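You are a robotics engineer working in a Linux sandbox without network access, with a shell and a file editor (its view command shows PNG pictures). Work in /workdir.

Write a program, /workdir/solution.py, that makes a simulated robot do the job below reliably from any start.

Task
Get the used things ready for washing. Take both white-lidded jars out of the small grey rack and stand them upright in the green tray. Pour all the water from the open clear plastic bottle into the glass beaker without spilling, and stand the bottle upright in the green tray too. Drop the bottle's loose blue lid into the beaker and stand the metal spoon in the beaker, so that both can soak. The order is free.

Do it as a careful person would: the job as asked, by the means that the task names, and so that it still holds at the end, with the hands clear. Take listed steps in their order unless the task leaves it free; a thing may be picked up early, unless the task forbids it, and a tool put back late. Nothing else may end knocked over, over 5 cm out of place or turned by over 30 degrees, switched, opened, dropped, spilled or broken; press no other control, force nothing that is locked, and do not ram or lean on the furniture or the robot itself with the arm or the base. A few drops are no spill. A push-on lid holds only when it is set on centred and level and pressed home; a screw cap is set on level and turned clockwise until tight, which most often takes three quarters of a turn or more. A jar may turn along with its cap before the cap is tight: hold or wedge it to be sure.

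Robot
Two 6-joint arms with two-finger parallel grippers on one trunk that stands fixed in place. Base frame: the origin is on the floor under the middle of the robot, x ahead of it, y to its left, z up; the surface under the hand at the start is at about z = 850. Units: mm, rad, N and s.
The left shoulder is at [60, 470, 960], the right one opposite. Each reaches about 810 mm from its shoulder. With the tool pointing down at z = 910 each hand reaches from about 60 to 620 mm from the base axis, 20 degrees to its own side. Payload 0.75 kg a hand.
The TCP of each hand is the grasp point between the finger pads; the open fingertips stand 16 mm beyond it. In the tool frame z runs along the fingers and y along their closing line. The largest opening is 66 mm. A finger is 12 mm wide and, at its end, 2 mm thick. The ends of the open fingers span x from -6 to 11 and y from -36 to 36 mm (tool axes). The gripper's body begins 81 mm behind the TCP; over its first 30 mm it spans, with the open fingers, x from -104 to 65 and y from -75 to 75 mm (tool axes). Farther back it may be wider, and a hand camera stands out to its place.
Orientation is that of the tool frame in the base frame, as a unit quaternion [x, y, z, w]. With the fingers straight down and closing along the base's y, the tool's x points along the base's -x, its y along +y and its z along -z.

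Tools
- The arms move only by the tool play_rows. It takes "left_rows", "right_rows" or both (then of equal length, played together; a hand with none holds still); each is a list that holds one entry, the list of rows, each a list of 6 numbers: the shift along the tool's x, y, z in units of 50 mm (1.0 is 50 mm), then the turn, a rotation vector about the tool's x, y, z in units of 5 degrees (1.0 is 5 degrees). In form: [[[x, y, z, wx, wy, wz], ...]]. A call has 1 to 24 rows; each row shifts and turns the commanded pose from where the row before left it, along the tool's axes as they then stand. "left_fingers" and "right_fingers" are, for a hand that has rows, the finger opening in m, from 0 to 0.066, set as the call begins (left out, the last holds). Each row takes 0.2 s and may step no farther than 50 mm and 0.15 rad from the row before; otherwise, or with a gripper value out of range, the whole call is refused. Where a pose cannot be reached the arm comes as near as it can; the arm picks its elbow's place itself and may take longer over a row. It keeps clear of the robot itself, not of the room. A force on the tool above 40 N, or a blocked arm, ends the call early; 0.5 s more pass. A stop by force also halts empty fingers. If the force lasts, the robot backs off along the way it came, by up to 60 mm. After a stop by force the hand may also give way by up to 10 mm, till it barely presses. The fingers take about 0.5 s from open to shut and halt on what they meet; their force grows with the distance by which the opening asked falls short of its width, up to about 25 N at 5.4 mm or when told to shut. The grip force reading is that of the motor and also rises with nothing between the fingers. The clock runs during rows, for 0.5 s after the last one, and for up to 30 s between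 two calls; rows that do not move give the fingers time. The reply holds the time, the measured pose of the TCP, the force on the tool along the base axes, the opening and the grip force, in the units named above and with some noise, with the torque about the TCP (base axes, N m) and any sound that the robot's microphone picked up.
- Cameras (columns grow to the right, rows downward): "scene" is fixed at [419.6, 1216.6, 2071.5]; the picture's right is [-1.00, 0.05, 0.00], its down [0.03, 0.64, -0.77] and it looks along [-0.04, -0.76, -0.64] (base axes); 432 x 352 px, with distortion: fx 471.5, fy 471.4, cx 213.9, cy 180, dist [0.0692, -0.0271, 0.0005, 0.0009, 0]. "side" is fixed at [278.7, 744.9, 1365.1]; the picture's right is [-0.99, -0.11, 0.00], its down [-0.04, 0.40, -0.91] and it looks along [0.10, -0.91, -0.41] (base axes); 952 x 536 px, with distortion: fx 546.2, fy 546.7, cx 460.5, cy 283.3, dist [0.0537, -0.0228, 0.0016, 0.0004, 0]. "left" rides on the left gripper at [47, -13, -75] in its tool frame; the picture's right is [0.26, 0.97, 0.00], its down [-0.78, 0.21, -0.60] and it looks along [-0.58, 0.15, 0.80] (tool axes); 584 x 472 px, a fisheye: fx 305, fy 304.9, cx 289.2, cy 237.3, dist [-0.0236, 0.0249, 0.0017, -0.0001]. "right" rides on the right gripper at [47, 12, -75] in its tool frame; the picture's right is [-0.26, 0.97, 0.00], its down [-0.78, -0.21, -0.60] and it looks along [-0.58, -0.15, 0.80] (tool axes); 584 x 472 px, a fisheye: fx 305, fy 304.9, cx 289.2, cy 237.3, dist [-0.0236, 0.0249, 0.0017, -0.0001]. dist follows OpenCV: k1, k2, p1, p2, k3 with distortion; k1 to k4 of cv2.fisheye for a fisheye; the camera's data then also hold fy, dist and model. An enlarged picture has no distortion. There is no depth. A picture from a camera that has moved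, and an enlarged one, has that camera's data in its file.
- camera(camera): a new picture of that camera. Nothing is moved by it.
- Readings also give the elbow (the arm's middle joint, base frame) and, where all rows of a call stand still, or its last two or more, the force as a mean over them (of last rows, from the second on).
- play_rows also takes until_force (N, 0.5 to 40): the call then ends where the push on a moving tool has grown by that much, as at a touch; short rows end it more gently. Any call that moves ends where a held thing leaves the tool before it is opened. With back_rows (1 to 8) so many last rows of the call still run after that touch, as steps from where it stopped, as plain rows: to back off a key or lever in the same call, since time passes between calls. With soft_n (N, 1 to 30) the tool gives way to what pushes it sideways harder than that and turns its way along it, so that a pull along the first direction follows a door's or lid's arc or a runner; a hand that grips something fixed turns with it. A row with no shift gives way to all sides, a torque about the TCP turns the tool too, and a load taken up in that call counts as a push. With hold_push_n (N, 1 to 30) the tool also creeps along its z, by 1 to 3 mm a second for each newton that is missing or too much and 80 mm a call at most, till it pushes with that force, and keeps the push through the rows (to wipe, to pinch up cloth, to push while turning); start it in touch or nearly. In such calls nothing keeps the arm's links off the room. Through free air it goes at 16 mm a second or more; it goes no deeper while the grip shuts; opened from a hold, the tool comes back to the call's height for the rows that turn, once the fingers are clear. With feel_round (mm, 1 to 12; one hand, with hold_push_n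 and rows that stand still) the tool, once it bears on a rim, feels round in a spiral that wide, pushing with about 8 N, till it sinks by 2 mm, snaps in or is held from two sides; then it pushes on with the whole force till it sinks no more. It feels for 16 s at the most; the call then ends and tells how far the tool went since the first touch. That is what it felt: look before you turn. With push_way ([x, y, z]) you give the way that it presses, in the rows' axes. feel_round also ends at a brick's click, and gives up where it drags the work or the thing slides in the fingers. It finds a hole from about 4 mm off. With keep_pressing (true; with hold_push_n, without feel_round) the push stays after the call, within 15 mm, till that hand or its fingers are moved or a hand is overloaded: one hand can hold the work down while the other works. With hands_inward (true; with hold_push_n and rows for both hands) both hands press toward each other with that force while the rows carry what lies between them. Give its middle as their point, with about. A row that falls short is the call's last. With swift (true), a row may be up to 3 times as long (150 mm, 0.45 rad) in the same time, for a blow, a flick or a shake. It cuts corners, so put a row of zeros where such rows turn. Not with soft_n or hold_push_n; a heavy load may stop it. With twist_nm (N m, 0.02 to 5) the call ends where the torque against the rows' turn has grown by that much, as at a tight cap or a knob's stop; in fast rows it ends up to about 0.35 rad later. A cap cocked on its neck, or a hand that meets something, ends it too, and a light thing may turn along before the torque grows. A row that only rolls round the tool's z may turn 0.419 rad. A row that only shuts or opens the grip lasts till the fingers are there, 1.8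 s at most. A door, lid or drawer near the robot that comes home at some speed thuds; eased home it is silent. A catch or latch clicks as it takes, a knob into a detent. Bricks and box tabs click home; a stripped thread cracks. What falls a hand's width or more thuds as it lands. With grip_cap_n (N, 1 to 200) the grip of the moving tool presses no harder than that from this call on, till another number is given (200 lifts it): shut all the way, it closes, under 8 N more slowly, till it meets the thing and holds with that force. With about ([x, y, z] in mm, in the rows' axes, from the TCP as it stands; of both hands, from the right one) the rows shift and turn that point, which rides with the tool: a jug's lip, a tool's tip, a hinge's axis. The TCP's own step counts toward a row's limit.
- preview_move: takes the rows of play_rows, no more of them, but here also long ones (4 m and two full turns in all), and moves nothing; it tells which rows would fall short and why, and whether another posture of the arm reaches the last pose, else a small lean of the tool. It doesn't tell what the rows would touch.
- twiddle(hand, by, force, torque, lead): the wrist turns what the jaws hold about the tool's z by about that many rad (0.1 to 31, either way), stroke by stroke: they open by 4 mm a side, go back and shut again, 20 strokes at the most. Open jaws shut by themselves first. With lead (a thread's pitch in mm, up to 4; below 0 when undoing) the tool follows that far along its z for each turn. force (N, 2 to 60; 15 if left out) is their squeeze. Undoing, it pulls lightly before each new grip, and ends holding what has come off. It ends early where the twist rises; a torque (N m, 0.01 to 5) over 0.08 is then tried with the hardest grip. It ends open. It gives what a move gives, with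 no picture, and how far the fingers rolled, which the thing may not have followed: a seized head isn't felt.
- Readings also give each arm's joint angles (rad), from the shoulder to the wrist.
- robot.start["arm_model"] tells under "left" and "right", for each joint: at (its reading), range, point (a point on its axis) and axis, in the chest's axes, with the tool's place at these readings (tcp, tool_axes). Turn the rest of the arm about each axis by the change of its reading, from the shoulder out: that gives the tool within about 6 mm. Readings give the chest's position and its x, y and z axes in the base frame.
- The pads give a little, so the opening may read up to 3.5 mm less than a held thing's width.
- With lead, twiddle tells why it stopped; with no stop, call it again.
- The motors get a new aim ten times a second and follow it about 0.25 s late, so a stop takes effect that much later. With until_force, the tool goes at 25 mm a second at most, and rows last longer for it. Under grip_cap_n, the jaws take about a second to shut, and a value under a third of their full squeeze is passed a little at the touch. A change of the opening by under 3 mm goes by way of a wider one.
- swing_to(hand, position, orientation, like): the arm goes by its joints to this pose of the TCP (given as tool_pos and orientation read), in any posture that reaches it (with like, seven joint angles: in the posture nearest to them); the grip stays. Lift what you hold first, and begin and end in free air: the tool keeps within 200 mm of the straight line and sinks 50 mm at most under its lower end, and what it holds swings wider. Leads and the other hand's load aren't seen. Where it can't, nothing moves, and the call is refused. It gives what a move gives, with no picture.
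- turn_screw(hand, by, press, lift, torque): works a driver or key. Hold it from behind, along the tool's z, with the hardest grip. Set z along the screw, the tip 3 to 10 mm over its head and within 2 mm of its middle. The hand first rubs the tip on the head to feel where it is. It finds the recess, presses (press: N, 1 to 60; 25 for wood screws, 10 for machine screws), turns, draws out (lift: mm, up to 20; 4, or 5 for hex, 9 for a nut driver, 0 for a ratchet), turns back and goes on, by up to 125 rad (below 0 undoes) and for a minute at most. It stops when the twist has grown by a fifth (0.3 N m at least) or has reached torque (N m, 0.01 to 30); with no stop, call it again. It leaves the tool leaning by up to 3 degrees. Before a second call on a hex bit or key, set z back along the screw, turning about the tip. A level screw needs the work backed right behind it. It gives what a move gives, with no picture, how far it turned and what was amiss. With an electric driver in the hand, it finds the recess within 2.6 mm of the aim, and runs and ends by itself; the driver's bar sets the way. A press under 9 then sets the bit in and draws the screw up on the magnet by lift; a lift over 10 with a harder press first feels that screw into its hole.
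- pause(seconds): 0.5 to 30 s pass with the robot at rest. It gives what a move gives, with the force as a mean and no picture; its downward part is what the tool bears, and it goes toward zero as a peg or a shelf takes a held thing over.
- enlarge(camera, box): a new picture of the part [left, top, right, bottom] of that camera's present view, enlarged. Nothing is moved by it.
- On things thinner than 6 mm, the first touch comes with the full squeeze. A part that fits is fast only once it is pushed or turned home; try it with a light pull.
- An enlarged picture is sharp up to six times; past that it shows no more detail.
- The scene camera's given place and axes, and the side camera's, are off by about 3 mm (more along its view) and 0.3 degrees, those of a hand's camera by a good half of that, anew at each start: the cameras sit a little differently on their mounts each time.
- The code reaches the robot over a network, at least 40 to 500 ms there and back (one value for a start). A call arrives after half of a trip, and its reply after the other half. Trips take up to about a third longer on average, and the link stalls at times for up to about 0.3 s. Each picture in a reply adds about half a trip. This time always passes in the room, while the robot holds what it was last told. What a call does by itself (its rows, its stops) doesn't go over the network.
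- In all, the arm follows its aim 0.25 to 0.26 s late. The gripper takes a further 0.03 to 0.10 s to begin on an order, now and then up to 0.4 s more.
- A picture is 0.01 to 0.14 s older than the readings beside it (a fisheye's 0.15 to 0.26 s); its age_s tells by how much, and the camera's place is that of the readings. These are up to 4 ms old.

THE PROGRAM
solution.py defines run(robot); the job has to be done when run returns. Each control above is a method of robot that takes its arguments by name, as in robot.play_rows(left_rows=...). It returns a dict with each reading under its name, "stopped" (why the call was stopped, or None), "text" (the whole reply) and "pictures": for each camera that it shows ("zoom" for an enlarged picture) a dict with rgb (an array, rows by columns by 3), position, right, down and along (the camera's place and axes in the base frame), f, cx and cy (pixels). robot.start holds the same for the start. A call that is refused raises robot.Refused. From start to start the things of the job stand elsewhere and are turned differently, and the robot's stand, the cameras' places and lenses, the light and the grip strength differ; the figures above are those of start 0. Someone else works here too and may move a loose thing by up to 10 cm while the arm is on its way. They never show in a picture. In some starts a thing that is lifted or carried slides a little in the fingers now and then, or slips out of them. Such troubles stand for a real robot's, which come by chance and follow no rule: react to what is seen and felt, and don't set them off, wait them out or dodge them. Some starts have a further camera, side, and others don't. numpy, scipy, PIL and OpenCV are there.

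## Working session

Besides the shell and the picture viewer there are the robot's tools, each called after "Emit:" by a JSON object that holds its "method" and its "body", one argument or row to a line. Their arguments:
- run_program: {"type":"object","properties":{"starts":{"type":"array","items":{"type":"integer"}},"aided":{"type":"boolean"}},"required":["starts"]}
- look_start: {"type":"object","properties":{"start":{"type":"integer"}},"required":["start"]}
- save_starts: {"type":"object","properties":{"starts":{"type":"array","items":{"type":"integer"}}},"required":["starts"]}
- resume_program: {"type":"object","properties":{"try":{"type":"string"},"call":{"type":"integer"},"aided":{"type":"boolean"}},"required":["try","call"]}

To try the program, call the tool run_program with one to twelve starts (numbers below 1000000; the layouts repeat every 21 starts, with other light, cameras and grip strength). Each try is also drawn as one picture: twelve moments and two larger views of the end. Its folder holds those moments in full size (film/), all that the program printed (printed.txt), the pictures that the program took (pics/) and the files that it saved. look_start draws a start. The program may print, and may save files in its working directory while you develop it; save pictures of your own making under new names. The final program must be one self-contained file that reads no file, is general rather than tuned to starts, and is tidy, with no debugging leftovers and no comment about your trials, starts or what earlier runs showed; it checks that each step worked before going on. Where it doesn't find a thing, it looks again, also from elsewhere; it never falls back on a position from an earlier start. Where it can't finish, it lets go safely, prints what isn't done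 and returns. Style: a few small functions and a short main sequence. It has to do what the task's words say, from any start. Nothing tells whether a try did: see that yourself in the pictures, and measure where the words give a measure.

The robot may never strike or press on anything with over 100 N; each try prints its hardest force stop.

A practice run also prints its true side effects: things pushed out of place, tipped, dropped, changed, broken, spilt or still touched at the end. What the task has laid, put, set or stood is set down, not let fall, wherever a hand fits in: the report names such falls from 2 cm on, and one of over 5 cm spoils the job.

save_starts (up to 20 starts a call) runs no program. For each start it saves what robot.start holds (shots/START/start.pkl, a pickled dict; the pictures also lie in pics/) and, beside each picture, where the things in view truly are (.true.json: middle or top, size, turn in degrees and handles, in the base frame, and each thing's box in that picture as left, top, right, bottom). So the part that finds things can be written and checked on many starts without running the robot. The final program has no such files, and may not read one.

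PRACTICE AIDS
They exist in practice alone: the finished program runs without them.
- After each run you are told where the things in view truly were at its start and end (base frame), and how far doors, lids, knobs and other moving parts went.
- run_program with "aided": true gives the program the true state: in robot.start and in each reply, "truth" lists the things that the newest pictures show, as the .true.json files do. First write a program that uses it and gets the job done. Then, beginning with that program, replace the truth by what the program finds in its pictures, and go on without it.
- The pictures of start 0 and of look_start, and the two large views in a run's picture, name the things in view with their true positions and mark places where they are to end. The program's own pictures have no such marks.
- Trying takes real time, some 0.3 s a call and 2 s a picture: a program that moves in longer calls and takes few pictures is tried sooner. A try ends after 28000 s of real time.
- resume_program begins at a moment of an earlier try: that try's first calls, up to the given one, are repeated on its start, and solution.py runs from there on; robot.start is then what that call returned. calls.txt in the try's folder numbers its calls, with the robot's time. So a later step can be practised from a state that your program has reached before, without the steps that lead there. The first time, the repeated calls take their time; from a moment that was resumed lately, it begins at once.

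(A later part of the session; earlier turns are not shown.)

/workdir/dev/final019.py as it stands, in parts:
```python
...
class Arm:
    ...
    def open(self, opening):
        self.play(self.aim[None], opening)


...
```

View /workdir/dev/ends0.png

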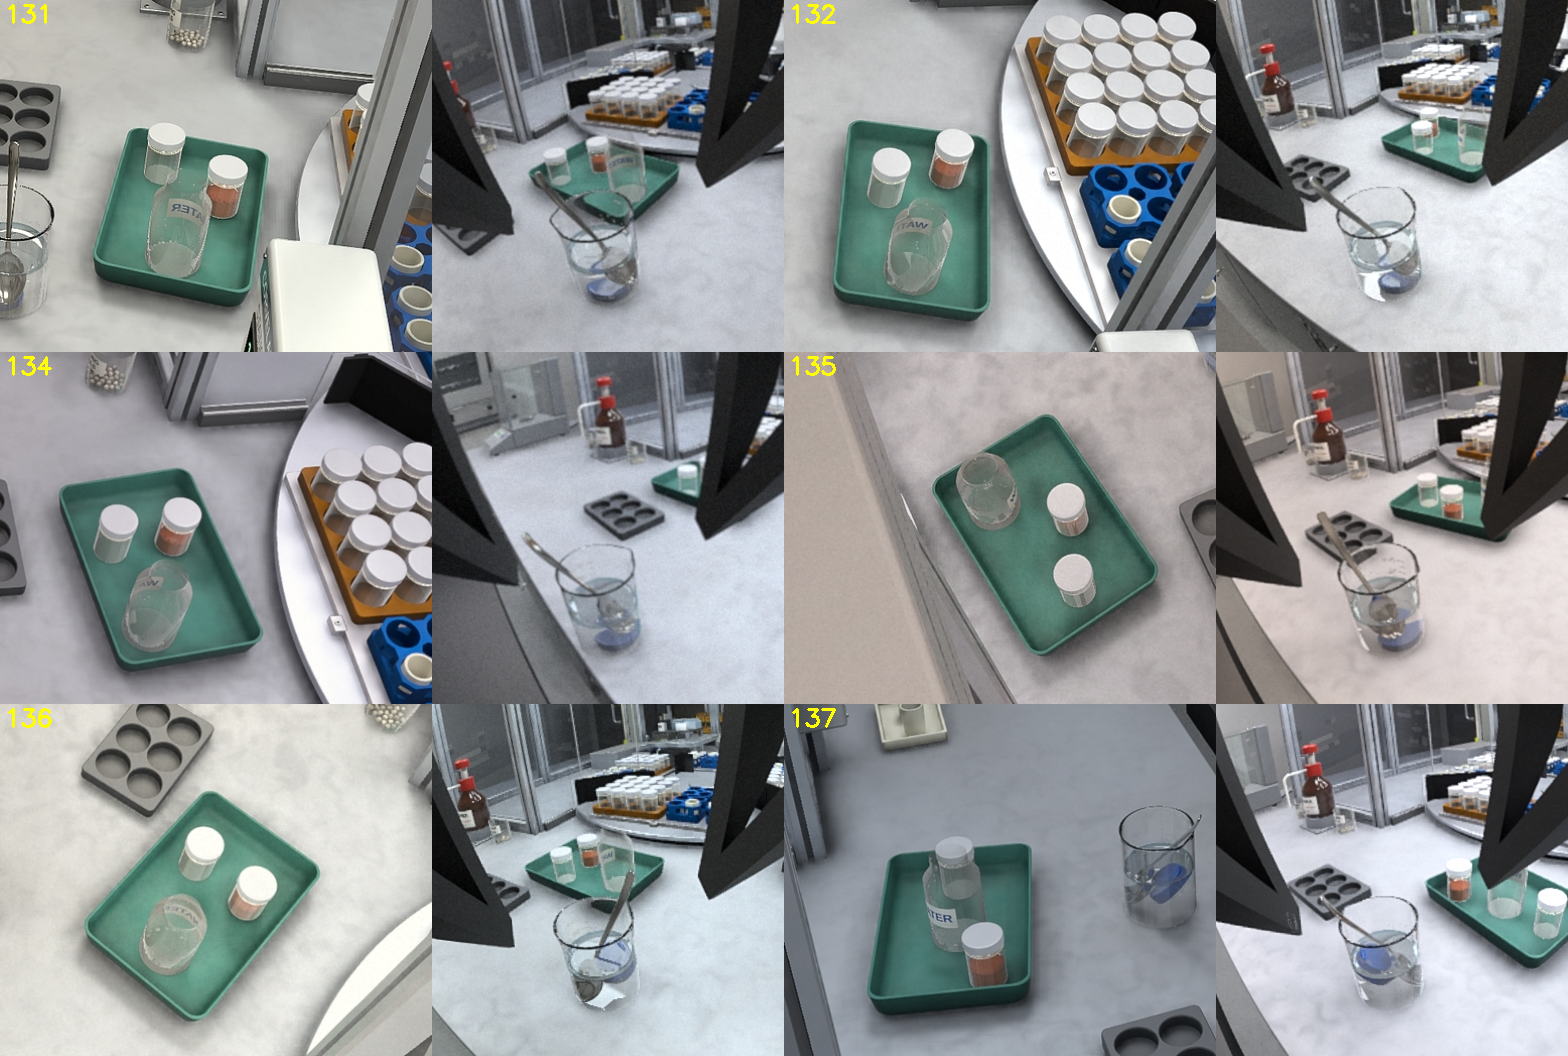

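View /workdir/dev/ends1.png

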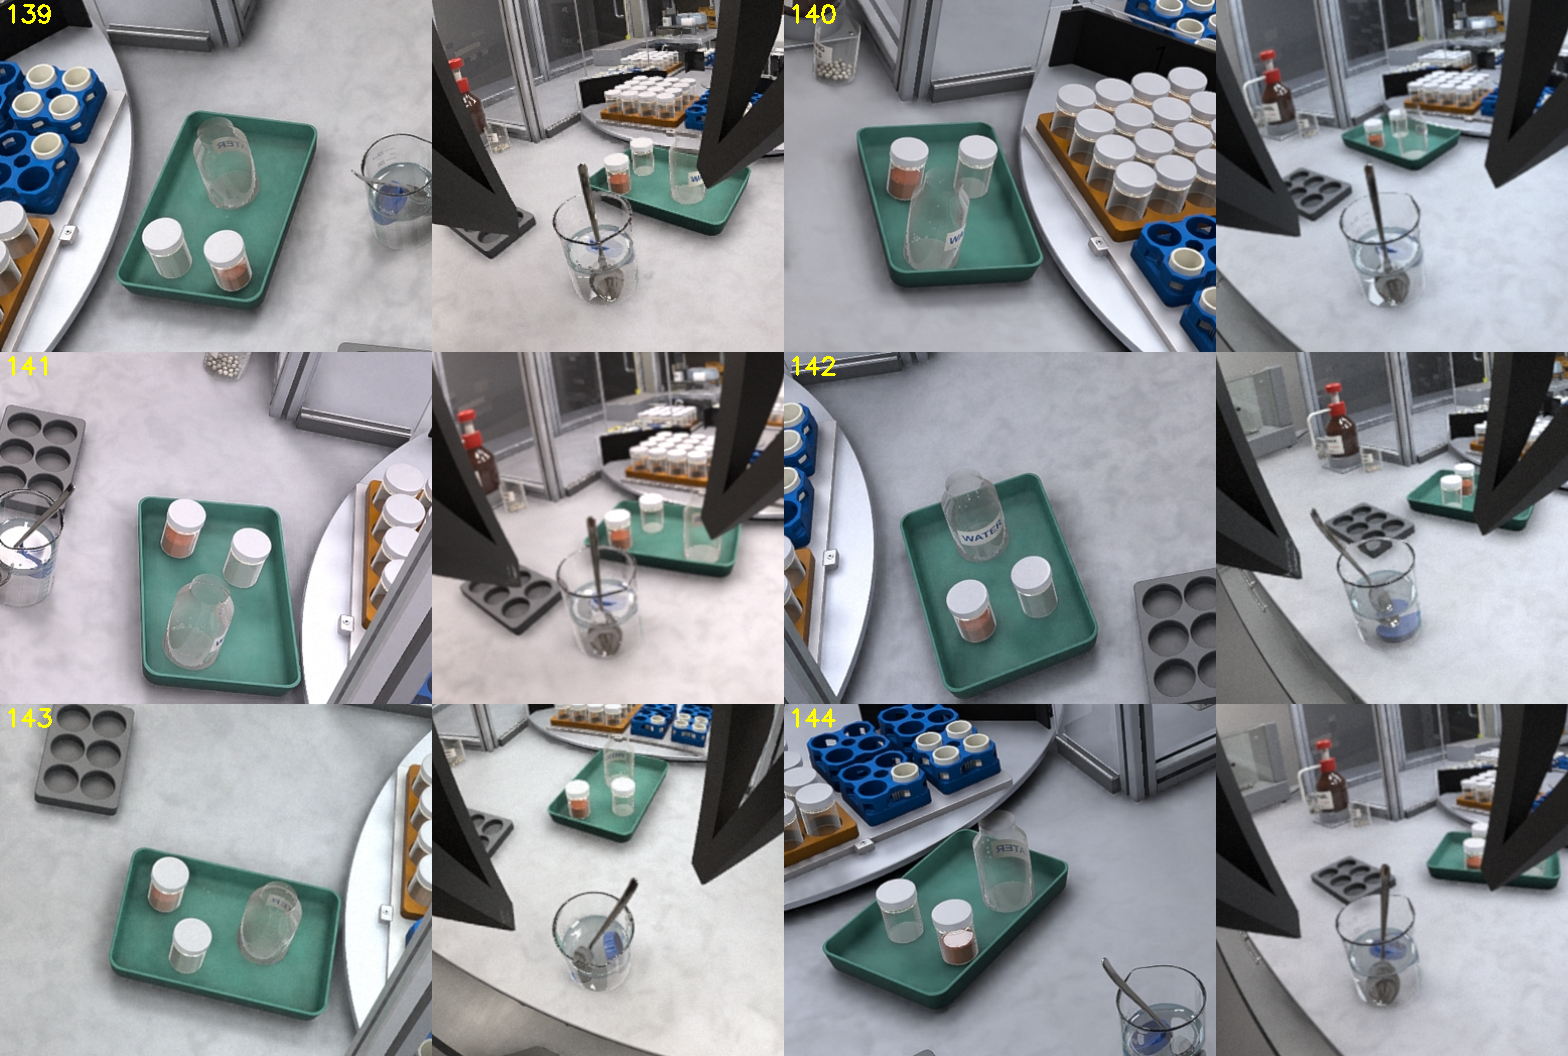

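View /workdir/dev/out.png

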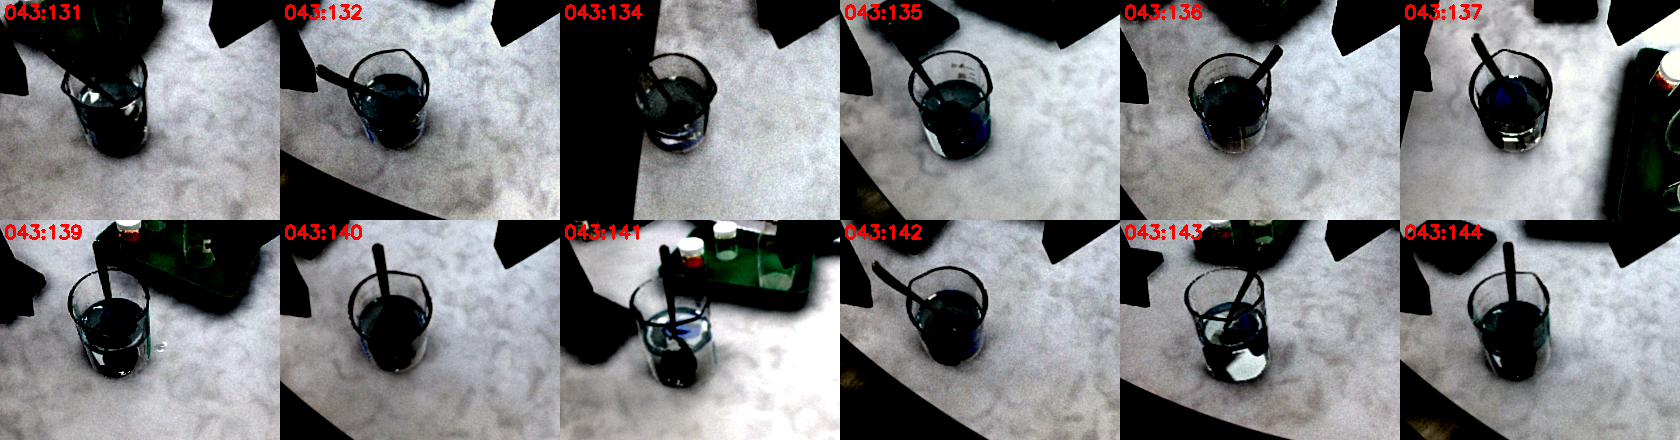

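```bash
cd /workdir/dev; python3 - <<'E'
import glob
from PIL import Image, ImageDraw
rows=[]
for s in (135,141):
    f=sorted(glob.glob(f'/workdir/runs/043_start{s}/pics/*_right.png'))[-10:-2]
    rows.append(f)
o=Image.new('RGB',(390*4,315*4))
for r,f in enumerate(rows):
    for i,p in enumerate(f):
        m=Image.open(p).convert('RGB').resize((390,315)); ImageDraw.Draw(m).text((5,5),p.split('_start')[1],fill=(255,0,0))
        o.paste(m,(390*(i%4),315*(2*r+i//4)))
o.save('out.png')
E
```

```text
(no output)
```

View /workdir/dev/out.png

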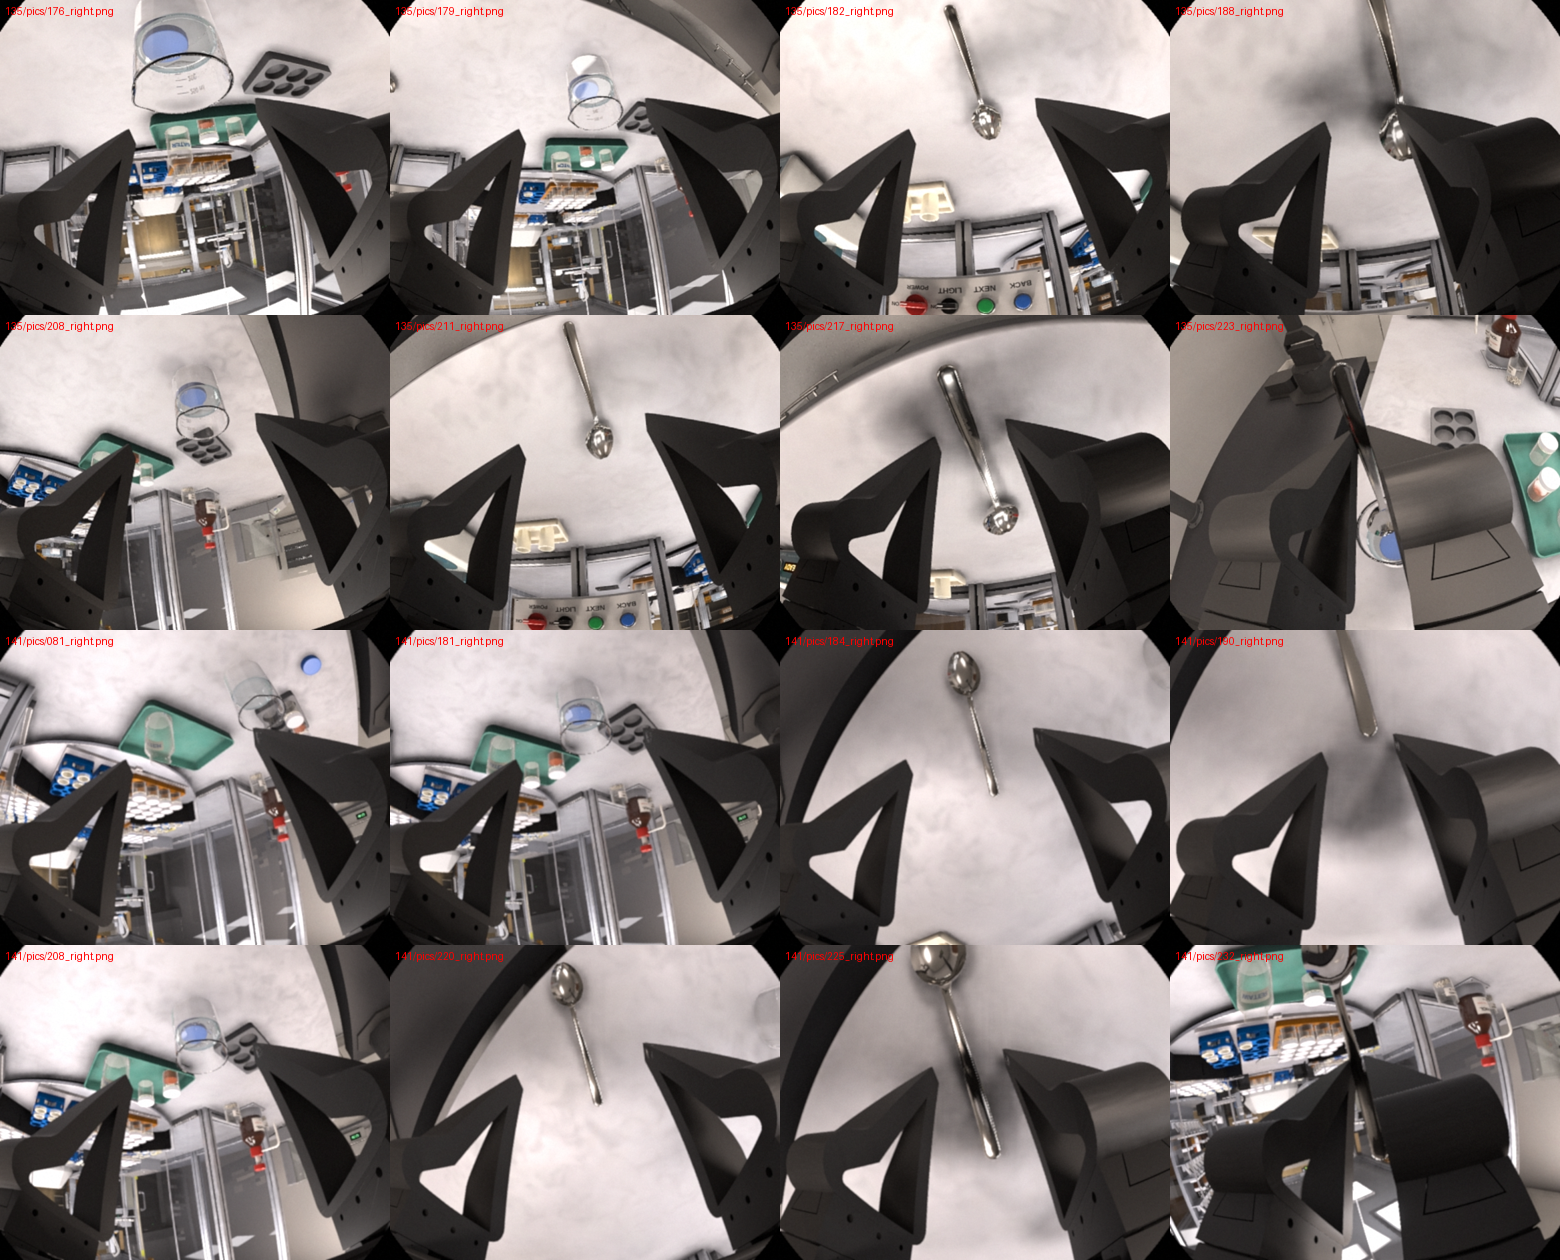

